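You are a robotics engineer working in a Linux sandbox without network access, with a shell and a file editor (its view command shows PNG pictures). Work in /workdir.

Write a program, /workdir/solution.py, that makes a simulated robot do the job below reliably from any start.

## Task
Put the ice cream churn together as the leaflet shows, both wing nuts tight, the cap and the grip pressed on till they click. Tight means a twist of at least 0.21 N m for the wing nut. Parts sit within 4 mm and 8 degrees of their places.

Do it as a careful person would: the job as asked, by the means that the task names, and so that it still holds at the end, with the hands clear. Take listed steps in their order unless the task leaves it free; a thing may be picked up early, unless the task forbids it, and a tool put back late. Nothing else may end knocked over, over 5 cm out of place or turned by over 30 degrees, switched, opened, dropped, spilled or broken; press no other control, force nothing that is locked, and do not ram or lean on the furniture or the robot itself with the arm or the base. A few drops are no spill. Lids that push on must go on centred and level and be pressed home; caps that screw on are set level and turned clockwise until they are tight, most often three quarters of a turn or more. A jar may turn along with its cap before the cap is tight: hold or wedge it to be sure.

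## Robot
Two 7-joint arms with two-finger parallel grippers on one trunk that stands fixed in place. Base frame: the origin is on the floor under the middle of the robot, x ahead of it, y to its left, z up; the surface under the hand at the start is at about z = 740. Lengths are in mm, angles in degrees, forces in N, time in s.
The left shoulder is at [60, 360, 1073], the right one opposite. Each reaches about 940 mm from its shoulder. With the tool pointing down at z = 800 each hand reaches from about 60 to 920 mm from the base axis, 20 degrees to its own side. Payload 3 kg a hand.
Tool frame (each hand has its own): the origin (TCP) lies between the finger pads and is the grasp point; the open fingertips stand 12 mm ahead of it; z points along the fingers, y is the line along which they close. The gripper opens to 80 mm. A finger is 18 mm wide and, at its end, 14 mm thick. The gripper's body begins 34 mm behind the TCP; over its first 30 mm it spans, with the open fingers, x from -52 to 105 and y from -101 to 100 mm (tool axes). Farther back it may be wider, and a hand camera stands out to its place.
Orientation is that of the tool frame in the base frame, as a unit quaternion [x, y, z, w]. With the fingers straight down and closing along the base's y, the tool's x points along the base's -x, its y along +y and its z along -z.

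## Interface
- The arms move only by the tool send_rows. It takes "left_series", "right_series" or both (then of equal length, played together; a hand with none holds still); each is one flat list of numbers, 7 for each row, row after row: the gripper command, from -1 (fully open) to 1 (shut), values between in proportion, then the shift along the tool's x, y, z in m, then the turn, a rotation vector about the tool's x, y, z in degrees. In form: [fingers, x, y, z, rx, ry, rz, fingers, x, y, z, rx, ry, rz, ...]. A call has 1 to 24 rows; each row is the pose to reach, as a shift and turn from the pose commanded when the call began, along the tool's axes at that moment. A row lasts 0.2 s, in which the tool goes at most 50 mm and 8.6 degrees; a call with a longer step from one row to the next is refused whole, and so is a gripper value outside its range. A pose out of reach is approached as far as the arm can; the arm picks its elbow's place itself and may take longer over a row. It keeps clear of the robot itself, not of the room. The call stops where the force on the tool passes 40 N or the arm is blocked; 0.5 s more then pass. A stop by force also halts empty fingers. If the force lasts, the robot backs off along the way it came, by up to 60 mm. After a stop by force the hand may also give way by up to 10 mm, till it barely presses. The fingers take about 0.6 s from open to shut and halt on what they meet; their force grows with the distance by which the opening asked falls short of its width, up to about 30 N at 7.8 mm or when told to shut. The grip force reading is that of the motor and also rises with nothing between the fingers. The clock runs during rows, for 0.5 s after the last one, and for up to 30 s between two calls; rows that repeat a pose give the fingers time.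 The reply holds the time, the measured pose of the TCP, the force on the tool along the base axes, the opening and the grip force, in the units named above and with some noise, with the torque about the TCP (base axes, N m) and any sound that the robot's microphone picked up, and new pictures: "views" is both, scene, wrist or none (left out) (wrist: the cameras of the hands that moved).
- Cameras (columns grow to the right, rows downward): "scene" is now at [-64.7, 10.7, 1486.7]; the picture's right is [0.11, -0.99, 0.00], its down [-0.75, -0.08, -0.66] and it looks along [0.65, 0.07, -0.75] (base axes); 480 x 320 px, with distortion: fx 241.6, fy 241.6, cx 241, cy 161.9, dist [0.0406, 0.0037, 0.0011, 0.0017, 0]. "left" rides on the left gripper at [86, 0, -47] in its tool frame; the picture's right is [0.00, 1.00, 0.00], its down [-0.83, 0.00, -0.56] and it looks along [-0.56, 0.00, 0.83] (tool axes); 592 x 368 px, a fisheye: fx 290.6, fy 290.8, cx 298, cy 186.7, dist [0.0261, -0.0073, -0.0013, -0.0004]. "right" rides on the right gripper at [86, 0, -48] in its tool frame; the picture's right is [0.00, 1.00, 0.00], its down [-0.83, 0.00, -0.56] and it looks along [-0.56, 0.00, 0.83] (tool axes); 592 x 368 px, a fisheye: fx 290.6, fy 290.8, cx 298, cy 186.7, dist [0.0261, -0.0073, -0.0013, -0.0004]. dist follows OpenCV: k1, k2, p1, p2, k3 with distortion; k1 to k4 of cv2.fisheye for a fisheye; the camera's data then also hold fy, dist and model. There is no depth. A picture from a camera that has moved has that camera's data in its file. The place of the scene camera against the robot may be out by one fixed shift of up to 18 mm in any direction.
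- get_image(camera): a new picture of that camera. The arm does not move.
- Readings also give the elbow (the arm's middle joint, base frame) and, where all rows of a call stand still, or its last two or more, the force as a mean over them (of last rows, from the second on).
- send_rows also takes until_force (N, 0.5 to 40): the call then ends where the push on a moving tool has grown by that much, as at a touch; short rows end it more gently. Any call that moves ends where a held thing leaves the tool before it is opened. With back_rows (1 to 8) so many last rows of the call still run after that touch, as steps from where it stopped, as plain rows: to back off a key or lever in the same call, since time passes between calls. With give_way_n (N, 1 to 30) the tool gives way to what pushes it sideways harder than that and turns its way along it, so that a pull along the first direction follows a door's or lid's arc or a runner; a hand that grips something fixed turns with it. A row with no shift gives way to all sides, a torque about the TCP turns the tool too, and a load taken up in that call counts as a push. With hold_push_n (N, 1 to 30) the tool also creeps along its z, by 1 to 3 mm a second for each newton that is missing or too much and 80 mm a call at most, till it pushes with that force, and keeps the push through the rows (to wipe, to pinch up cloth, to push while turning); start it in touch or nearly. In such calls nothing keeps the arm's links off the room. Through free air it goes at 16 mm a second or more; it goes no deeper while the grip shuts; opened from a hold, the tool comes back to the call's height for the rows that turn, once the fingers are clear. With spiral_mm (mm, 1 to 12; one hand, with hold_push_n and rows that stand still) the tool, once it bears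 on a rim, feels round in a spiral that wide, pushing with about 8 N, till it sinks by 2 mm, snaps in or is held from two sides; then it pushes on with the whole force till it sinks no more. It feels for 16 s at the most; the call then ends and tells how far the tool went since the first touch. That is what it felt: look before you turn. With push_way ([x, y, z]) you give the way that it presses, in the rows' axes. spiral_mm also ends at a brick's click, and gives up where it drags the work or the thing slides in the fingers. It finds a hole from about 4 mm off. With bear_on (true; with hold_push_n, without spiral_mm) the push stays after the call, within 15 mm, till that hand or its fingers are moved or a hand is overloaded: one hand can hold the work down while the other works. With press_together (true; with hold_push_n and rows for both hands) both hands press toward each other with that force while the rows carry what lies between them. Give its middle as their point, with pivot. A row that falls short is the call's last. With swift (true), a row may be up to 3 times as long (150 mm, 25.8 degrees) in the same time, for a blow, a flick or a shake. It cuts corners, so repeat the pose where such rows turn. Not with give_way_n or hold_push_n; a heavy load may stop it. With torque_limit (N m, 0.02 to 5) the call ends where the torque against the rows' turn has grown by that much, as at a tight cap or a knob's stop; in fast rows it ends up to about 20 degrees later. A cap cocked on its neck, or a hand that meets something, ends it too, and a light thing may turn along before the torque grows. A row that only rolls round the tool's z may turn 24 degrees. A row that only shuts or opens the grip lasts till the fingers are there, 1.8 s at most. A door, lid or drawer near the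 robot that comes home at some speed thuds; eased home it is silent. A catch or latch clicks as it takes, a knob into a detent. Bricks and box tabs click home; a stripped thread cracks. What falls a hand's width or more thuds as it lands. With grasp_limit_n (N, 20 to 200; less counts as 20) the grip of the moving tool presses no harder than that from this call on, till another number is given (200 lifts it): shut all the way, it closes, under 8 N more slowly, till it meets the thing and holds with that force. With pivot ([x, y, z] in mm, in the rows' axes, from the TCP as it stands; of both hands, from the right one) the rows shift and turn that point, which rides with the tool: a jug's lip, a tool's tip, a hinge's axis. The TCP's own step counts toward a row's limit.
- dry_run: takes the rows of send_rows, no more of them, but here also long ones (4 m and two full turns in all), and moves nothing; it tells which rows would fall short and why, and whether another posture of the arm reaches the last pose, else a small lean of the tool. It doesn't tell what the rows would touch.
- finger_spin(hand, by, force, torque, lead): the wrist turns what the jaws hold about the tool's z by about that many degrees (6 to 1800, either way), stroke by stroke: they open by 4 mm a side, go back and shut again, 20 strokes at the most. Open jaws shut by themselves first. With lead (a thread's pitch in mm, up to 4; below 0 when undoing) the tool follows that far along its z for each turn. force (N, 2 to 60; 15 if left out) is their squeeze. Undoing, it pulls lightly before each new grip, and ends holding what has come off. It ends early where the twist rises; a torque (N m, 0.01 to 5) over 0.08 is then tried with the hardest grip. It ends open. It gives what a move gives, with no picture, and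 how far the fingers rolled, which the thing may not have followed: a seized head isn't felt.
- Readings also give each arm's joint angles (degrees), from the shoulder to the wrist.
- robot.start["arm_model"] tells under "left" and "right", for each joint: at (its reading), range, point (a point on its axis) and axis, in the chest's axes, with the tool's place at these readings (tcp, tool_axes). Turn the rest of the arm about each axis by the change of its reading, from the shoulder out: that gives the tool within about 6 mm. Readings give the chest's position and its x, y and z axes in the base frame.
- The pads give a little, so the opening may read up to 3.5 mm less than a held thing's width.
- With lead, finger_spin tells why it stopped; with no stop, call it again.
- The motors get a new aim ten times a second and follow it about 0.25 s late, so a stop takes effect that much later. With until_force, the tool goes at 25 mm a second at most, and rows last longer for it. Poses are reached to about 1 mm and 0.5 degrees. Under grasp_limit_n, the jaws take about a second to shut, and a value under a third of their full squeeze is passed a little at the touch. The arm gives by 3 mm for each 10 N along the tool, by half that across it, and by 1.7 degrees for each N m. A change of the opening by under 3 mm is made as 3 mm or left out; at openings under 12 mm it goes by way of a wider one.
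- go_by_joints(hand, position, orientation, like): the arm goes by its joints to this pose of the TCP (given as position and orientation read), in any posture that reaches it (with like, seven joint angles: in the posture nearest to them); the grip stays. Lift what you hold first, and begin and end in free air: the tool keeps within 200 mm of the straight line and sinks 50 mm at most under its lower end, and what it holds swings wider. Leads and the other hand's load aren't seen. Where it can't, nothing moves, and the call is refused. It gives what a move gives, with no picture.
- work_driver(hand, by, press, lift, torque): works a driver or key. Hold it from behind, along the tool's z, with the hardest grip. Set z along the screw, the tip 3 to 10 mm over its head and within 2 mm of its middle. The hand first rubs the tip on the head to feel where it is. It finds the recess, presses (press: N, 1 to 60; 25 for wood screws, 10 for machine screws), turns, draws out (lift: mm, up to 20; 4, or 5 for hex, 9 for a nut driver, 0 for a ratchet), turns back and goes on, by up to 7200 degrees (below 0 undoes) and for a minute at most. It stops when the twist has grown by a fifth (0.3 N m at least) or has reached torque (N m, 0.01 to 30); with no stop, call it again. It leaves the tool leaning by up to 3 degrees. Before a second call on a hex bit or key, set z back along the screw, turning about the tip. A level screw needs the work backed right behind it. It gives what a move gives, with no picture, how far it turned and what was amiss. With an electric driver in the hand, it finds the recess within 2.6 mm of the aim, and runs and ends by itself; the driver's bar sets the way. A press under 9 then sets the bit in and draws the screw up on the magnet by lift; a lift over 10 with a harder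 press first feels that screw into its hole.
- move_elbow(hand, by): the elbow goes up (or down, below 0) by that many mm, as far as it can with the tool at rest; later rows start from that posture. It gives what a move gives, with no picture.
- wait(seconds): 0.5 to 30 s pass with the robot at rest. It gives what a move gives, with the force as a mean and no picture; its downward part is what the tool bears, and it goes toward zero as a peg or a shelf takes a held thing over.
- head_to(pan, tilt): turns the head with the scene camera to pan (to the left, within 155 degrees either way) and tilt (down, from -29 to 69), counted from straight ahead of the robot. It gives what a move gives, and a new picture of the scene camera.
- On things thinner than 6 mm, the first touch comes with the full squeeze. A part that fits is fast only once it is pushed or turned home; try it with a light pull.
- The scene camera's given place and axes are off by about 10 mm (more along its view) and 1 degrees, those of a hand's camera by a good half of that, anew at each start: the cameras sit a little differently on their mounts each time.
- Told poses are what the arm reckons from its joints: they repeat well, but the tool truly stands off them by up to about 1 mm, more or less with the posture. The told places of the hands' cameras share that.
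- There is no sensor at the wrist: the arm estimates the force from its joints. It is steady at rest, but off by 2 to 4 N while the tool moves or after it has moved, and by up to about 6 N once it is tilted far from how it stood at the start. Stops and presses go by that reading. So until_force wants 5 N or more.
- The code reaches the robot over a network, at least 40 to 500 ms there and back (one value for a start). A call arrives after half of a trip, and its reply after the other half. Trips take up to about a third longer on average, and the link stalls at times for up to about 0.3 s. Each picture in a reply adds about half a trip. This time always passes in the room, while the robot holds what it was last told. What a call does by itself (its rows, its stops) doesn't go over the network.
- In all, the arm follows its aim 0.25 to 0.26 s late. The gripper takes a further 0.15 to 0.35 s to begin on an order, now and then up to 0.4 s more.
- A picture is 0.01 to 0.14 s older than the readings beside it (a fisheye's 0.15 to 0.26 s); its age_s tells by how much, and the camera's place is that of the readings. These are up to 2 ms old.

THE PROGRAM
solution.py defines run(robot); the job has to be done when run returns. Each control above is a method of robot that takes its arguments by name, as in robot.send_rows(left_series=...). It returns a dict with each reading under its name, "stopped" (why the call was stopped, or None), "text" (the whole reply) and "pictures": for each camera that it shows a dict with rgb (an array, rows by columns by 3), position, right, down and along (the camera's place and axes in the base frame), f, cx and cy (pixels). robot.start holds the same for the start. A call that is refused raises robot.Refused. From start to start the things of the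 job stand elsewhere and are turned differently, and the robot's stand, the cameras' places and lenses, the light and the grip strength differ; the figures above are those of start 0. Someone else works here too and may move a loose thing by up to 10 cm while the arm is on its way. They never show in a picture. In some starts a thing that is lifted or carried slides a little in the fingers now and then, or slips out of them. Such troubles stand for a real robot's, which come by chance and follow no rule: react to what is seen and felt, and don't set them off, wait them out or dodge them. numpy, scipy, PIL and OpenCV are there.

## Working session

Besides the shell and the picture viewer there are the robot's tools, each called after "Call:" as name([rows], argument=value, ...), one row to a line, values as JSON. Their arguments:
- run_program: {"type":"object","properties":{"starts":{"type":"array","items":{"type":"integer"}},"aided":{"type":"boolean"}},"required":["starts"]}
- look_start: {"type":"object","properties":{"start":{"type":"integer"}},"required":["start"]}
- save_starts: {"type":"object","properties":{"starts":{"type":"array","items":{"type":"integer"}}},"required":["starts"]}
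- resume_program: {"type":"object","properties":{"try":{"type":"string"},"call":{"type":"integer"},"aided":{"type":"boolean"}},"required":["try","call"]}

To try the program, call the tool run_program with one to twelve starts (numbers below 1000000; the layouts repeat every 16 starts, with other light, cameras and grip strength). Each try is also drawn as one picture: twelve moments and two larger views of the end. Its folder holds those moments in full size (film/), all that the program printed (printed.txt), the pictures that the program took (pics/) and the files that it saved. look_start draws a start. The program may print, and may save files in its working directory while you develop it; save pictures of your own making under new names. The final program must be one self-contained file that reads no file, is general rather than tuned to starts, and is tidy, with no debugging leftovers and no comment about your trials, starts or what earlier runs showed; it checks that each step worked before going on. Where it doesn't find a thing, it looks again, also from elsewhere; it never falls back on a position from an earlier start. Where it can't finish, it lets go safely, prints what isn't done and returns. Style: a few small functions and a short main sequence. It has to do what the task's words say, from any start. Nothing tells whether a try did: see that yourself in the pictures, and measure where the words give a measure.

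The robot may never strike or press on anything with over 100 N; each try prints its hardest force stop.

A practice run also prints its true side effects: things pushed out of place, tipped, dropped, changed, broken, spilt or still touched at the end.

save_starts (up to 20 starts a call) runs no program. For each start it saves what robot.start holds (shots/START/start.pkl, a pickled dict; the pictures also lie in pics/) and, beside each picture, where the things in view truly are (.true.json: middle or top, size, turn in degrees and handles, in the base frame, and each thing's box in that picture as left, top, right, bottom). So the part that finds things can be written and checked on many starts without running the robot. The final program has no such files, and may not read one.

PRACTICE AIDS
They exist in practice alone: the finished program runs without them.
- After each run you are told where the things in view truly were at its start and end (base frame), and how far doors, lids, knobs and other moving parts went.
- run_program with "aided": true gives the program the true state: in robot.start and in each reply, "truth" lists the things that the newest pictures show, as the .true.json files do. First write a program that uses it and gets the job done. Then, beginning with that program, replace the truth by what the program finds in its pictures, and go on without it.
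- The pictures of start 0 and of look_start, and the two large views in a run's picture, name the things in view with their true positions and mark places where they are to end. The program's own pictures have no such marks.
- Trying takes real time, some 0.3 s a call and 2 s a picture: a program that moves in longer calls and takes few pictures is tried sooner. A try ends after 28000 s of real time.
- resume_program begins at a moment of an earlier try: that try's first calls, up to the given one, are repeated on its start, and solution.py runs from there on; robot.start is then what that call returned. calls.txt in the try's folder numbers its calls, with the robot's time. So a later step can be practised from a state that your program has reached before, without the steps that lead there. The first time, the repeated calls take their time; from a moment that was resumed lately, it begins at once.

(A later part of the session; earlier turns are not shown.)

```bash
cd /workdir/dev; cat src/e_find.py src/f_bench.py
```

```text
# ---------------------------------------------------------------- finding things on the table

CELL = 4.0
GRID = np.stack(np.meshgrid(np.arange(240, 1100, CELL), np.arange(-700, 800, CELL), [0.0], indexing="ij"), -1)[:, :, 0]
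BARE = ((-180, 180), (0, 0.075), (-9, 9))


def coverage(views, colour, z, others=()):
    """For each cell of a level, how many pictures show the colour there and how many show the cell."""
    painted, shown = np.zeros(GRID.shape[:2]), np.zeros(GRID.shape[:2])
    for view in views:
        pixels = view.project(GRID + z * UP)
        seen = pick(view.uncovered(others), pixels)
        painted += seen * pick(view.painted(colour), pixels)
        shown += seen
    return painted, shown


def patches(shape, rest, views, region, others=(), count=8):
    """The middles of the strongest patches of a shape's colour within a region of the grid."""
    spots = shape.spots(rest)
    z, size = spots[:, 2].mean(), spots[:, :2].std(0).mean()
    painted, shown = coverage(views, shape.colour, z, others)
    inner, outer = (cv2.GaussianBlur(painted / (shown + 0.5), (0, 0), k * size / CELL) for k in (1, 2.5))
    heat = inner - 1.2 * outer
    heat *= region & (heat == cv2.dilate(heat, np.ones((3, 3))))
    found, least = [], max(0.12 * heat.max(), 0.015)
    while len(found) < count and heat.max() > least:
        found.append(GRID.reshape(-1, 3)[heat.argmax()] + z * UP)
        heat[np.linalg.norm(GRID[..., :2] - found[-1][:2], axis=2) < 3 * size + 8] = 0
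    return found


def resting(shape, T):
    """A shape's pose when it rests on the table turned as in T, with its spots over the origin."""
    x, y, _ = shape.spots(T).mean(0)
    return pose(-x, -y, TABLE - (shape.points @ T[2, :3]).min() - T[2, 3]) @ T


def best_views(views, point, radius, others, count=3):
    """The nearest pictures that show a point and its surroundings."""
    def distance(view):
        shown = pick(view.uncovered(others), view.project(point + np.array([(x, y, 0) for x, y in disc(0.7 * radius)])))
        return np.linalg.norm(view.eye - point) + 1000 * max(0.9 - shown.mean(), 0)
    ranked = sorted(views, key=distance)[:count]
    return [view for view in ranked if distance(view) < 1.6 * distance(ranked[0])]


def colour_share(shape, T, views, others=()):
    """How much of the part has its colour, where it is in sight, and how much of it is in sight."""
    pixels = [view.project(shape.spots(T)) for view in views]
    seen = np.array([pick(view.uncovered(others), p) for view, p in zip(views, pixels)])
    painted = np.array([pick(view.painted(shape.colour), p) for view, p in zip(views, pixels)])
    return float((seen * painted).sum() / (seen.sum() + 1)), float(seen.mean())


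def rest_fit(shape, T, views, others):
    """Fits a part that rests on the table. Returns a merit from 0 to 1 with its pose."""
    T, agreed = snap(shape, T, views, [4, 4, 0.3, 0, 0, 5], others)
    share, shown = colour_share(shape, T, views, others)
    return math.sqrt(agreed * share * min(1, shown / 0.5)), T


def fit_patch(shape, rest, point, views, others):
    """The best match for a part that rests in this way at a patch of its colour, with its merit from 0 to 1."""
    near = best_views(views, point, shape.radius, others)
    if np.linalg.norm(near[0].eye - point) > 680:
        return 0.0, None
    turns = np.arange(0, 360 if abs(rest[2, 2]) < 0.99 else shape.period or 1, np.clip(400 / shape.radius, 4, 12))
    poses = match_colour(shape, [pose(*point[:2], 0, yaw) @ rest for yaw in turns], near, 6 + shape.radius / 3)
    poses = match_edges(shape, poses[:10], near, max(4, shape.radius / 8), others)
    T, agreed = max((fit(shape, T, near, [3, 3, 0.3, 0, 0, 5], others, (4, 3, 2)) for T in poses[:3]), key=lambda item: item[1])
    return rest_fit(shape, T, near, others) if agreed > 0.15 else (0.0, None)


def locate(shape, rests, views, region, others=()):
    """The best match for a shape that rests on the table in one of these ways, with its merit from 0 to 1."""
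    best, rests = (0.0, None), [resting(shape, rest) for rest in rests]
    for points in itertools.zip_longest(*(patches(shape, rest, views, region, others) for rest in rests)):
        matches = [fit_patch(shape, rest, point, views, others) for rest, point in zip(rests, points) if point is not None]
        best = max(best, *matches, key=lambda item: item[0])
        if best[0] > 0.7:
            break
    return best


def label_shown(tub, views):
    """Above 0 if the pictures show the pale label on the tub's -y side, below 0 if they show oak there."""
    angles, score = np.array([-52, -46, -40, -18, -9, 0, 9, 18, 40, 46, 52]), 0.0
    wall = apply(tub, [[77 * heading(a - 90) + z * UP for z in (50, 60, 70)] for a in angles])
    for view in views:
        facing = -tub[:3, 1] @ (view.eye - wall[5, 1]) / np.linalg.norm(view.eye - wall[5, 1])
        if facing > 0.1 and view.shows(view.project(wall)).all():
            red = pick(view.tint()[0].real, view.project(wall)).mean(1)
            score += facing ** 2 * np.clip(np.median(red[abs(angles) > 30]) - np.median(red[3:8]) - 0.08, -0.08, 0.08)
    return score


def table_top(views, tub):
    """The cells of the table that nothing big stands on, the tub aside."""
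    painted, shown = coverage(views, BARE, TABLE)
    bare = (painted > 0.25 * np.maximum(shown, 1)) | (np.linalg.norm(GRID[..., :2] - tub[:2, 3], axis=2) < 120)
    bare = cv2.morphologyEx(bare.astype(np.uint8), cv2.MORPH_OPEN, np.ones((3, 3)))
    outline = max(cv2.findContours(bare, cv2.RETR_EXTERNAL, cv2.CHAIN_APPROX_NONE)[0], key=cv2.contourArea)
    top = cv2.fillPoly(np.zeros_like(bare), [outline], 1)
    return cv2.morphologyEx(top, cv2.MORPH_CLOSE, cv2.getStructuringElement(cv2.MORPH_ELLIPSE, (25, 25))) > 0


# ---------------------------------------------------------------- the parts, and keeping clear of them

WRIST = np.array([[(-52, -52, -85), (52, 52, 90)]])

ROUGH = 60.0

Hold = collections.namedtuple("Hold", "point way width cost", defaults=[0.0])


class Part:
    """One thing of the job.

    Each hold is a point for the pads, the way they close there and the width between them; a ROUGH
    one only serves to move the part about. bite is how far the pads reach below that point. rests are
    the ways in which the part is laid out on a table, tumbles those in which it may lie after a fall.
    While the part is put in its place, the tool's pitch has to be within pitches.
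    """

    def __init__(self, name, shape, holds, bite, rests=(np.eye(4),), tumbles=(), pitches=(-90, 90)):
        self.name, self.shape, self.holds, self.bite, self.pitches = name, shape, holds, bite, pitches
        self.rests, self.tumbles = list(rests), list(tumbles)
        self.pose, self.fitted, self.fell, self.misses = None, False, False, []

    def ways(self):
        """The ways in which the part may now lie on the table."""
        return self.rests + self.tumbles * self.fell

    def lose(self):
        self.pose, self.fitted, self.fell = None, False, True


def across(z, width, yaws=range(0, 360, 15), cost=0.0, x=0.0):
    return [Hold(np.array([x, 0, z]), heading(yaw), width, cost) for yaw in yaws]


def by_wall(radius, z, width):
    return [Hold(radius * heading(yaw) + z * UP, way * heading(yaw), width) for yaw in range(0, 360, 15) for way in (1, -1)]


def astride(offset, z, width):
    return [Hold(offset * heading(yaw + 90) + z * UP, way * heading(yaw), width, ROUGH) for yaw in range(0, 360, 15) for way in (1, -1)]


def gripper_boxes(width):
    """The gripper as boxes in the tool frame, each given by two corners; the fingertips come first."""
    finger = np.array([[(-9, 0, -6), (9, 14, 12)], [(-10, 8, -15), (10, 21, -6)], [(-10, 10, -34), (10, 28, -15)]])
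    pair = np.sort(np.stack([(finger + [0, width / 2, 0]) * [1, side, 1] for side in (1, -1)], 1), axis=2)
    return np.r_[pair.reshape(-1, 2, 3), [[(-22, -101, -110), (22, 101, -34)], [(-52, -17, -83), (-22, 17, -44)],
                                          [(22, -15, -100), (93, 15, -42)], [(93, -15, -100), (111, 15, -55)]]]


def gap(T, boxes, points):
    """The least distance from boxes that ride on a pose to the points."""
    near = apply(inverse(T), points[abs(points - T[:3, 3]).max(1) < 200])
    beyond = np.maximum(boxes[:, None, 0] - near, near - boxes[:, None, 1]).clip(0)
    return math.sqrt((beyond ** 2).sum(2).min(initial=3600))


def lowest(T, boxes):
    """The height of each box's lowest corner."""
    return T[2, 3] + (boxes * T[2, :3]).min(1).sum(1)


class Bench:
    """What is known about the table and the things on it."""

    def __init__(self, robot):
        self.robot, self.hands = robot, [Hand(robot, "left"), Hand(robot, "right")]
        lying, over = tipped(90), tipped(180)
        brackets = [across(z, 24, (90, 270), cost, x) for x in (-100, 100) for z, cost in ((130.5, 0), (141, 60))]
        self.tub = Part("tub", TUB, sum(brackets, []), 9)
        self.can = Part("can", CAN, by_wall(38.5, 97, 3) + astride(6, 94, 80), 9, tumbles=[lying])
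        self.dasher = Part("dasher", DASHER, across(151, 8, range(0, 360, 90)) + across(130, 12, range(45, 360, 90), ROUGH), 7,
                           tumbles=[tipped(90, 45)])
        self.lid = Part("lid", LID, across(21.5, 26) + across(2, 72, cost=ROUGH), 4, tumbles=[over])
        waist = [across(8.5, 44, (90, 270), 2 * abs(x), x) for x in (0, -20, 20)]
        self.yoke = Part("yoke", YOKE, sum(waist, []), 4, pitches=(-90, 12))
        self.nuts = [Part("wing nut", NUT, across(15, 33, (0, 180)), 6, [tipped(100), tipped(0)], pitches=(-5, 5)) for _ in range(2)]
        self.bush = Part("bush", BUSH, across(16.5, 32), 3.5, tumbles=[over, tipped(63)])
        self.crank = Part("crank", CRANK, across(14, 26, (90, 270)) + across(14, 26, (60, 120, 240, 300), 30)
                          + across(19, 26, (0, 180), ROUGH) + across(29, 8, ANY_YAW, ROUGH, CRANK_PIN), 5,
                          tumbles=[tipped(90, -4), tipped(90, 184), tipped(161, 90)])
        self.cap = Part("cap", CAP, across(8, 20), 5, tumbles=[lying, tipped(135), over])
        self.grip = Part("grip", GRIP, across(28, 25), 9, [lying, tipped(0)], [over])
        self.parts = [self.tub, self.lid, self.yoke, self.crank, self.can, *self.nuts, self.grip, self.bush, self.dasher, self.cap]
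        self.top, self.walls = np.ones(GRID.shape[:2], bool), np.zeros((0, 3))

    def map_table(self, views):
        """Finds the free table top. What bounds it at the back is a wall; the widest of that, the leaflet, leans back."""
        top = table_top(views, self.tub.pose).astype(np.uint8)
        reach = np.min([np.linalg.norm(GRID[..., :2] - hand.chain.shoulder[:2], axis=2) for hand in self.hands], axis=0)
        self.top = (cv2.erode(top, np.ones((9, 9)), borderValue=0) > 0) & (reach < 950)
        foot = GRID[(top > cv2.erode(top, np.ones((3, 3)))) & (GRID[..., 0] > 650)][::2]
        standing = (top == 0) & (abs(GRID[..., 0] - 830) < 180) & (abs(GRID[..., 1]) < 560)
        slope = np.zeros(len(foot))
        for _, y, width, _ in cv2.connectedComponentsWithStats(standing.astype(np.uint8))[2][1:, [1, 0, 2, 3]]:
            if width * CELL > 300:
                slope[abs(foot[:, 1] - GRID[0, y + width // 2, 1]) < width * CELL / 2 + 10] = math.tan(math.radians(24))
        self.walls = np.concatenate([foot + np.outer(slope, [z, 0, 0]) + (TABLE + z) * UP for z in range(0, 281, 14)])

    def churn(self):
        """The tub and all that is fitted to it."""
        return [self.tub, *(part for part in self.parts if part.fitted)]

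    def move_churn(self, T):
        """Notes a new pose for the tub, and so for all that is fitted to it."""
        motion, self.tub.pose = T @ inverse(self.tub.pose), T
        for part in self.churn()[1:]:
            part.pose = motion @ part.pose

    def clicks(self):
        """How many snap fits were heard to take, less those heard to spring off."""
        return sum(hand.clicks for hand in self.hands)

    def others(self, *parts):
        """The shapes and poses of all that is known, but for these parts and those in a hand."""
        parts = [*parts, *(hand.load for hand in self.hands)]
        return [(p.shape, p.pose) for p in self.parts if p.pose is not None and p not in parts]

    def obstacles(self, *parts):
        return np.concatenate([self.walls] + [apply(T, shape.bulk) for shape, T in self.others(*parts)])


def posture(hand, T, points):
    """The arm's leeway at a tool pose: degrees from its limits or its distance from the points or the table."""
    if np.linalg.norm(apply(T, [0, 0, -250]) - hand.chain.shoulder) > 860:
        return 0.0
    q = hand.chain.solve(T)
    if q is None:
        return 0.0
    balls = hand.chain.balls(q)
    return min(hand.chain.slack(q), (cdist(balls, points).min(initial=200) - 52) / 2, balls[:, 2].min() - 52 - TABLE)


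def backed(T, distance):
    """A tool pose drawn back along the fingers."""
    return T @ pose(z=-distance)


def route(hand, goal, points):
    """Waypoints up, round the shoulder and down to a goal, above all that is in the way. A load stays low."""
    shoulder, far = hand.chain.shoulder, apart(hand.pose, goal) > 80
    ends = np.array([[np.hypot(*(T[:2, 3] - shoulder[:2])), bearing(T[:3, 3] - shoulder), hand.chain.yaw(T), yaw_pitch(T)[1],
                      math.degrees(math.asin(T[2, 1]))] for T in (hand.pose, goal)])
    count = 1 + math.ceil(max(apart(hand.pose, goal) / 30, abs(ends[1, 2:] - ends[0, 2:]).max() / 14, 1))
    path = [tool_at(*(shoulder + radius * heading(azimuth))[:2], min(hand.pose[2, 3], goal[2, 3]), *angles)
            for radius, azimuth, *angles in np.linspace(*ends, count)]
    bodies = [(np.eye(4), gripper_boxes(max(hand.width, hand.jaws))), (pose(z=-200), WRIST)]
    if hand.load:
        bodies.append((hand.grasp, np.array([[hand.load.shape.low, hand.load.shape.high]])))

    def rise(T):
        under = min(lowest(T @ at, boxes).min() for at, boxes in bodies)
        rises = np.arange(0, max(1040 - under, 1), 10)
        blocked = [dz for dz in rises if under + dz < TABLE + 10
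                   or min(gap(raised(T, dz) @ at, boxes, points) for at, boxes in bodies) < 14]
        least = max(blocked, default=-10) + 10
        wished = (TABLE + 25 if hand.load else 940) - under if far else 0
        choices = sorted(rises[rises >= least][::2], key=lambda dz: abs(dz - wished))
        return next((dz for dz in choices if posture(hand, raised(T, dz), points) > 10), least)

    rises = maximum_filter1d([rise(T) for T in path], 3)
    if not hand.load:
        rises = np.maximum(rises, np.linspace(hand.pose[2, 3], goal[2, 3], count) - path[0][2, 3])
    rises = np.minimum(np.maximum.accumulate(rises), np.maximum.accumulate(rises[::-1])[::-1])
    return [raised(T, dz) for T, dz in zip(path, rises)] + [goal]


def travel(bench, hand, goal):
    """Takes a hand to a pose, with the other one out of its way."""
    for other in bench.hands:
        if other is not hand:
            park(bench, other)
    travel_alone(bench, hand, goal)


def travel_alone(bench, hand, goal):
    for _ in range(2):
        stopped = hand.follow(route(hand, goal, bench.obstacles()), step=20 if hand.load else 40)
        if stopped:
            break
        if np.linalg.norm(hand.pose[:3, 3] - goal[:3, 3]) < 5 and hand.joints[5] > 0:
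            return
        hand.move(raised(hand.pose, 1100 - hand.pose[2, 3]))
        hand.unwind(parked(hand))
    raise Failed(f"the {hand.side} hand did not arrive ({stopped})")


def parked(hand):
    return tool_at(350, hand.chain.sign * 510, 1100)


def park(bench, hand):
    """Takes a hand out of the way, and there brings its elbow up again."""
    if apart(hand.pose, parked(hand)) > 20:
        travel_alone(bench, hand, parked(hand))
        if abs(hand.joints[2]) > 25:
            hand.unwind(parked(hand))


def handiest(bench, poses):
    """The hand and the one of these tool poses that leave enough leeway and take the least moving."""
    points = bench.obstacles()

    def merit(option):
        hand, T = option
        return min(posture(hand, T, points), 25) - apart(hand.pose, T) / 200 - abs(hand.chain.yaw(T) - hand.chain.yaw(hand.pose)) / 60
    return max(itertools.product(bench.hands, poses), key=merit)
```

```bash
cd /workdir/dev; cat src/g_plan.py src/h_look.py src/i_handle.py
```

```text
# ---------------------------------------------------------------- choosing hand, grasp and place

PITCHES = (0, 10, -10, 15, -15, 20, -20, 30, -30, -38, -45, -55, -65)
HOVER = 100.0
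FAIR = 80.0

Transfer = collections.namedtuple("Transfer", "cost hand tool hold goal")


def opening(width):
    """How far the fingers open round a thing of this width."""
    return min(width + 13, WIDE)


def rough_holds(shape, at):
    """Holds on a small lying part, in each level direction in which its outermost points face each other."""
    for yaw in range(0, 360, 15):
        way = at[:3, :3].T @ heading(bearing(at[:3, 2]) + yaw)
        reach = shape.points @ way
        near, far = (shape.points[abs(reach - end) < 1.5].mean(0) for end in (reach.min(), reach.max()))
        skew = np.linalg.norm(np.cross(far - near, way))
        if skew < 9:
            yield Hold((near + far) / 2, way, np.ptp(reach), ROUGH + 5 * skew)


def off_table(T, width):
    under = lowest(T, gripper_boxes(opening(width))) - TABLE
    return under[:2].min() > 0.5 and under[2:].min() > 3.5


def grasps(part, at):
    """The tool poses that hold a part that stands at a pose, each with its hold."""
    tumbled = lean(at) > 30 and part.shape.radius < 30
    for hold in [*part.holds, *(rough_holds(part.shape, at) if tumbled else ())]:
        point, way = apply(at, hold.point), at[:3, :3] @ hold.way
        for pitch in PITCHES if abs(way[2]) < 0.13 else ():
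            corner = np.array([9 * np.sign(pitch), 0, 9])
            T = tool_at(*point, bearing(way) - 90, pitch)
            share = 1 - min(part.bite, point[2] - TABLE - 1) / -(T[2, :3] @ corner)
            T = T @ pose(*-(3 * UP + max(share, 0) * corner))
            if off_table(T, hold.width):
                yield T, hold


def awkwardness(hand, T):
    """A rough cost of a tool pose: it is best upright, with the wrist near the middle of its turn."""
    return 1.5 * abs(yaw_pitch(T)[1]) + abs(hand.chain.twist(T) + 20) / 8


def free_spots(bench, part, hands):
    """Places on the table with room around them, the handiest for these hands first."""
    cells = GRID[::6, ::6][bench.top[::6, ::6] & (GRID[::6, ::6, 0] > 400) & (abs(GRID[::6, ::6, 1]) < 480)]
    room = cdist(cells[:, :2], bench.obstacles(part)[::3, :2]).min(1)
    reach = cdist(cells[:, :2], [hand.chain.shoulder[:2] for hand in hands])
    aside = abs(cells[:, 1:2] - [hand.chain.shoulder[1] for hand in hands]) / reach
    score = np.minimum(room, 170) - 0.8 * np.maximum(abs(reach - 670) - 60, 0).max(1)
    score[(room < part.shape.radius + 35) | (aside.max(1) > 0.75)] = -math.inf
    for _ in range(3):
        if np.isfinite(score.max()):
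            spot = cells[score.argmax()]
            score[np.linalg.norm(cells - spot, axis=1) < 90] = -math.inf
            yield spot


def settled(T):
    """Where a part comes to rest when it is let go on the table."""
    return T if lean(T) > 30 else pose(*T[:2, 3], TABLE, yaw_of(T))


def on_table(part):
    """A part's pose, with its foot just on the table if it was measured about there."""
    over = apply(part.pose, part.shape.points)[:, 2].min() - TABLE
    return raised(part.pose, -over) if over < 5 else part.pose


class Planner:
    """Plans transfers of one part, or of the tub with all that is on it, while all else stands still."""

    def __init__(self, bench, part, ignored=()):
        moving = bench.churn() if part is bench.tub else [part]
        self.bench, self.hands, self.part, self.risks = bench, bench.hands, part, {}
        self.bulk = np.concatenate([apply(inverse(part.pose) @ other.pose, other.shape.bulk) for other in moving])
        self.points = bench.obstacles(*moving, *ignored)

    def spots(self):
        shared = list(free_spots(self.bench, self.part, self.hands))
        return {hand: [*free_spots(self.bench, self.part, [hand]), *shared] for hand in self.hands}

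    def risk(self, hand, poses, width, margin):
        """A cost for coming near things or the arm's limits on the way to the first of the poses."""
        key = (hand.side, np.round(poses[0], 2).tobytes(), len(poses))
        if key not in self.risks:
            self.risks[key], boxes, rooms = math.inf, gripper_boxes(opening(width)), []
            for T in poses:
                rooms.append(gap(T, boxes, self.points))
                if rooms[-1] < max(margin / 2, 1):
                    return math.inf
            slack = posture(hand, poses[0], self.points)
            slack = slack if slack < 3 else min(slack, posture(hand, poses[-1], self.points))
            if slack >= 3:
                lacks = np.array([5 * margin - min(rooms), margin - min(rooms), 30 - slack, 9 - slack])
                self.risks[key] = float(lacks.clip(0) @ [3, 40, 2, 20])
        return self.risks[key]

    def pickup(self, hand, at, tool, width):
        """The risk of bringing the open fingers round the part."""
        poses = [backed(tool, distance) for distance in (0, 12, 25, 50, 75, HOVER)]
        if any(gap(T, gripper_boxes(width + 13), self.bulk) < 1.5 for T in poses[:4]):
            return math.inf
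        missed = sum(alike(at @ tool, T) for T in self.part.misses)
        return self.risk(hand, [at @ T for T in poses], width, 4.0) + 150 * missed

    def least_risk(self):
        """The risk of the best way to take the part where it is, or of the first that is fair."""
        at, least = on_table(self.part), math.inf
        for (T, hold), hand in itertools.product(grasps(self.part, at), self.hands):
            least = min(least, self.pickup(hand, at, inverse(at) @ T, hold.width))
            if least < FAIR:
                break
        return least

    def transfers(self, at, goals, rise, margin):
        """Transfers from a pose down onto one of goals(hand, tool, hold) from that high above it, the best first."""
        queue, order = [], itertools.count()

        def add(transfer, cost, checked):
            if cost < math.inf:
                heapq.heappush(queue, (transfer.cost + cost, next(order), checked, transfer._replace(cost=transfer.cost + cost)))

        for (T, hold), hand in itertools.product(grasps(self.part, at), self.hands):
            add(Transfer(hold.cost, hand, inverse(at) @ T, hold, None), awkwardness(hand, T), False)
        while queue:
            *_, checked, transfer = heapq.heappop(queue)
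            _, hand, tool, hold, goal = transfer
            if checked:
                yield transfer
            elif goal is not None:
                add(transfer, self.risk(hand, [raised(goal @ tool, dz) for dz in (0, 20, 50, rise)], hold.width, margin), True)
            elif next(goals(hand, tool, hold), None) is not None:
                risk = self.pickup(hand, at, tool, hold.width)
                for goal in goals(hand, tool, hold) if risk < math.inf else ():
                    add(transfer._replace(goal=goal), risk + awkwardness(hand, goal @ tool) + min(lean(goal), 30) ** 2 / 5, False)

    def onto(self, at, seats, rise):
        """Transfers of the upright part onto one of the seats."""
        def goals(hand, tool, hold):
            return (seat for seat in seats if hold.cost < ROUGH and least < yaw_pitch(seat @ tool)[1] < most)

        least, most = self.part.pitches
        return self.transfers(at, goals, rise, 1.0) if lean(at) < 30 else iter(())

    def aside(self, at, turns=(0,), most=181):
        """Transfers to a free spot that tip the part by one of the turns, so that it leans by less than most."""
        def goals(hand, tool, hold):
            pitch = yaw_pitch(at @ tool)[1]
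            for T in (tool_at(0, 0, 0, 0, pitch + angle) @ inverse(tool) for angle in turns):
                if lean(T) < most:
                    T = resting(self.part.shape, T)
                    for spot, yaw in itertools.product(self.spots[hand], ANY_YAW) if off_table(T @ tool, hold.width) else ():
                        yield pose(*spot[:2], 0, yaw) @ T
        return self.transfers(at, goals, 40, 4.0)

    def righting(self, at):
        """Transfers that stand a lying part up, or lay one down that is upside down."""
        turns = np.outer([1, -1], min(lean(at), 105) - np.array([0, 10, 20, 30])).ravel()
        return self.aside(at, turns, 23 if lean(at) < 110 else lean(at) - 65)

    def leading(self, transfers, followers):
        """The least cost of one of these transfers with the best of followers(pose) after it, and that transfer."""
        tried, options = [], [(math.inf, None)]
        for transfer in itertools.islice(transfers, 400):
            T = settled(transfer.goal)
            if transfer.cost > options[0][0] - 20 or len(tried) > 40:
                break
            if not any(alike(self.part.shape.aligned(T, other), other) for other in tried):
                tried.append(T)
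                after = next(followers(T), None)
                options.append((transfer.cost + (after.cost if after else 2000), transfer))
                options.sort(key=lambda option: option[0])
        return options[0]

    def next_move(self, seats, rise):
        """The next transfer on the part's way to one of the seats (or None), and whether it is the last."""
        def onto(T):
            return self.onto(T, seats, rise)

        at = on_table(self.part)
        direct = next(onto(at), None)
        if lean(at) < 30:
            cost, transfer, followers, fair = direct.cost if direct else math.inf, direct, onto, 170
        else:
            (cost, transfer), followers, fair = self.leading(self.righting(at), onto), self.righting, 320
        if cost > fair:
            longer, first = self.leading(self.aside(at), followers)
            transfer = first if longer + 60 < cost else transfer
        return transfer, transfer is not None and transfer is direct


# ---------------------------------------------------------------- looking

LOOKOUTS = [(570, 100, 0), (570, 350, 0)]
MORE_LOOKOUTS = [(740, 150, -60), (450, 200, -40), (720, 450, -50), (700, 0, 50), (430, 450, 0)]
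FOUND = 0.5


def look_from(bench, hand, x, y, z, yaw, pitch):
    """A picture from a pose, or from as near to it as the arm can come."""
    points, inwards = bench.obstacles(), -heading(bearing([x, y, 0] - hand.chain.shoulder))
    poses = (pose(*back * inwards) @ tool_at(x, y, z, yaw, pitch) for back in range(0, 400, 20))
    T = next((T for T in poses if posture(hand, T, points) > 18), None)
    if T is not None:
        travel(bench, hand, T)
    return hand.look()


def look_down(bench, hand, lookouts):
    sign, hand.jaws = hand.chain.sign, WIDE
    return [look_from(bench, hand, x, sign * y, 1100, sign * yaw, -20) for x, y, yaw in lookouts]


def find_tub(bench, hand):
    """Finds the tub, and on it the true place of this hand's camera. Returns the pictures."""
    views = []
    for lookouts in (LOOKOUTS, MORE_LOOKOUTS):
        views += look_down(bench, hand, lookouts)
        for x, y, _ in patches(TUB, pose(z=TABLE), views, GRID[..., 0] > 330, count=1):
            ahead, close = bearing([x, y, 0] - hand.chain.shoulder), []
            for yaw, z, pitch in ((0, 985, 0), (-70, 1000, -5), (70, 1000, -5), (0, 1010, 15), (0, 1000, -20)):
                at = [x, y, z] - 3 * pitch * heading(ahead + yaw)
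                close.append(look_from(bench, hand, *at, ahead + yaw, pitch))
            T = match_colour(TUB, [pose(x, y, TABLE)], close, 48, 12)[0]
            for _ in range(2):
                T, agreed = calibrate(T, close)
                if agreed > 0.52:
                    bench.tub.pose = T
                    return views + close
                hand.mount = np.zeros(6)
    raise Failed("the tub was not found")


def recognise(bench, parts, views):
    """Looks for parts anywhere on the table in these pictures. Returns those that are not in them."""
    for part in parts:
        part.pose = None
    for part in parts:
        merit, T = locate(part.shape, part.ways(), views, bench.top, bench.others(part))
        part.pose = T if merit > FOUND else None
    return [part for part in parts if part.pose is None]


def find(bench, parts, views=()):
    """Finds parts in the pictures at hand, else in new ones from more and more places."""
    missing, views = recognise(bench, parts, views), list(views)
    for lookouts in (LOOKOUTS, MORE_LOOKOUTS):
        if missing:
            views += [view for hand in bench.hands for view in look_down(bench, hand, lookouts)]
            missing = recognise(bench, missing, views)
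    if missing:
        raise Failed(f"the {missing[0].name} was not found")


def find_label(bench, views):
    """Turns the tub's frame so that its label is on the -y side, as in the leaflet."""
    sides = sorted([bench.tub.pose, bench.tub.pose @ pose(yaw=180)], key=lambda T: -T[0, 1])
    for hand in sorted(bench.hands, key=lambda hand: hand.chain.shoulder @ sides[0][:3, 1]):
        if np.ptp([label_shown(T, views) for T in sides]) < 0.004:
            x, y, _ = apply(sides[0], [0, -120, 0])
            views = [*views, look_from(bench, hand, x, y, 980, bearing(sides[0][:3, 1]), 0)]
    bench.tub.pose = max(sides, key=lambda T: label_shown(T, views))


def survey(bench):
    views = [view for hand in bench.hands for view in find_tub(bench, hand)]
    bench.map_table(views)
    find(bench, bench.parts[1:], views)
    find_label(bench, views)




# ---------------------------------------------------------------- taking and setting down

def find_again(bench, part, view):
    """Measures a resting part in a close picture. Returns whether it is still where it was thought to be."""
    before, others = part.pose, bench.others(part)
    if apply(before, part.shape.points)[:, 2].min() > TABLE + 10:
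        T, agreed = snap(part.shape, before, [view], [2, 2, 2, 2, 2, 4], others)
        merit = 1.5 * agreed
    else:
        merit, T = rest_fit(part.shape, before, [view], others)
    if merit < 0.75 or part.fell:
        around = np.linalg.norm(GRID[..., :2] - apply(before, part.shape.middle)[:2], axis=2) < 140
        merit, T = max((merit, T), locate(part.shape, part.ways(), [view], around & bench.top, others), key=lambda item: item[0] + 0.04 * (item[1] is T))
    if merit < FOUND:
        find(bench, [part], [view])
        return False
    part.pose = part.shape.aligned(T, before)
    return alike(part.pose, before, 8, 8)


def approach(bench, part, transfer):
    """Brings the open fingers round a part, measuring it on the way. Returns whether it stayed for that."""
    hand, tool = transfer.hand, transfer.tool
    hand.jaws = opening(transfer.hold.width)
    travel(bench, hand, backed(part.pose @ tool, HOVER))
    views = [hand.look()]
    if not find_again(bench, part, views[0]):
        return False
    for distance in (45, 0):
        stopped = hand.move(backed(part.pose @ tool, distance), until_force=10)
        views.append(hand.look())
        T, _ = snap(part.shape, part.pose, views, [2, 2, 0.7, 0, 0, 2], bench.others(part))
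        if stopped or snap(part.shape, T, views[-1:], [1.5, 1.5, 1.5, 0, 0, 2], bench.others(part))[1] < 0.22:
            hand.move(backed(hand.pose, HOVER - distance))
            return False
        part.pose = T
    return True


def take(bench, part, transfer):
    """Grasps a part and lifts it a little. Returns whether that worked."""
    hand, hold, tool = transfer.hand, transfer.hold, part.pose @ transfer.tool
    if not approach(bench, part, transfer):
        part.misses.append(tool)
        return False
    x, _, z = (inverse(part.pose @ transfer.tool) @ hand.pose)[:3, 3]
    hand.shut()
    if not (max(hold.width - 4.5, 1.5) if hold.cost < ROUGH else 0.3 * hold.width) < hand.width < hold.width + 4:
        hand.open(opening(hold.width))
        hand.move(backed(hand.pose, HOVER))
        part.misses.append(tool)
        return False
    hand.planned = pose(-x, 0, -z) @ inverse(transfer.tool)
    hand.hold(part, hand.planned)
    hand.move(raised(hand.pose, 15), step=5)
    if hold.cost < ROUGH:
        measure_load(hand, hand.look())
    return True


def search_load(hand, view, others):
    """The best fit for a held part that has slid and turned between the pads by more than a little."""
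    shape, tool = hand.load.shape, hand.pose
    turns = itertools.product(range(-16, 17, 8), range(-24, 25, 8), (-10, 0, 10) if shape.radius > 30 else (0,))
    poses = match_edges(shape, [tool @ turn(angles) @ hand.grasp for angles in turns], [view], 9, others, plane=tool[:3, ::2].T)
    fits = [snap(shape, T, [view], [3, 2, 3, 5, 6, 5], others, tool) for T in [hand.load.pose, *poses[:8]]]
    return snap(shape, max(fits, key=lambda item: item[1])[0], [view], [3, 2, 3, 5, 6, 5], others, tool)


def measure_load(hand, view, others=()):
    """Measures how the held part sits in the fingers. Returns the share of its edges that agree."""
    part = hand.load
    best = fit(part.shape, part.pose, [view], [0.1, 0.5, 0.1, 0.3, 0.3, 1], others, frame=hand.pose)
    loose = snap(part.shape, part.pose, [view], [3, 0.5, 3, 1, 6, 2], others, hand.pose)
    best = loose if loose[1] > best[1] + 0.06 else best
    far = search_load(hand, view, others)
    best = far if far[1] > best[1] + 0.1 else best
    hand.hold(part, inverse(hand.pose) @ part.shape.aligned(best[0], part.pose))
    return best[1]


def check_load(bench, hand):
    """Measures the held part, and fails if it has slid so far that it has to be taken anew. Returns the picture."""
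    view = hand.look()
    measure_load(hand, view, bench.others())
    slid = hand.grasp @ inverse(hand.planned)
    if np.linalg.norm(slid[:3, 3]) > 6 or np.linalg.norm(turn_of(slid)) > 5:
        raise Slipped(f"the {hand.load.name} slid in the fingers")
    return view


def carry_pose(hand, T):
    """The tool pose that puts the held part at T."""
    return T @ inverse(hand.grasp)


def descend(hand, T, height, step=1.0, force=6.0, share=1.0):
    """Takes the held part's foot to a height over a pose without turning it. Returns whether it touched on the way.

    It makes up for that share of the distance by which it is off to the side.
    """
    axes = T[:3, :3] if lean(T) < 5 else np.eye(3)
    shift = axes @ (((T - hand.load.pose)[:3, 3] @ axes + height * UP) * [share, share, 1])
    return bool(hand.move(pose(*shift) @ hand.pose, step=step, until_force=force))


def let_go(hand, rise=40.0):
    """Opens the fingers a little and raises the hand."""
    hand.hold(None, None)
    hand.open(opening(hand.width))
    hand.move(raised(hand.pose, rise))


def set_down(bench, hand, goal):
    """Puts the held part on the table."""
    part = hand.load
    travel(bench, hand, carry_pose(hand, raised(goal, 40)))
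    measure_load(hand, hand.look())
    if not alike(part.pose, goal, 15, 12):
        goal, part.fell = part.pose, True
    goal = raised(goal, TABLE - apply(goal, part.shape.points)[:, 2].min())
    hand.move(carry_pose(hand, raised(goal, 6)), until_force=10)
    descend(hand, goal, -1.5, 0.6, 5)
    part.pose = settled(goal)
    let_go(hand)


def put_aside(bench, hand):
    """Puts the held part on the handiest free spot, however it sits in the fingers."""
    part, planner = hand.load, Planner(bench, hand.load)
    goal = resting(part.shape, part.pose if lean(part.pose) > 30 else level(part.pose))

    def cost(T):
        poses = [raised(carry_pose(hand, T), dz) for dz in (0, 20, 50)]
        return min(planner.risk(hand, poses, hand.width, 4.0), 1000) + awkwardness(hand, poses[0]) + apart(T, part.pose) / 10
    set_down(bench, hand, min((pose(*spot[:2], 0, yaw) @ goal for spot in planner.spots[hand] for yaw in ANY_YAW), key=cost))
```

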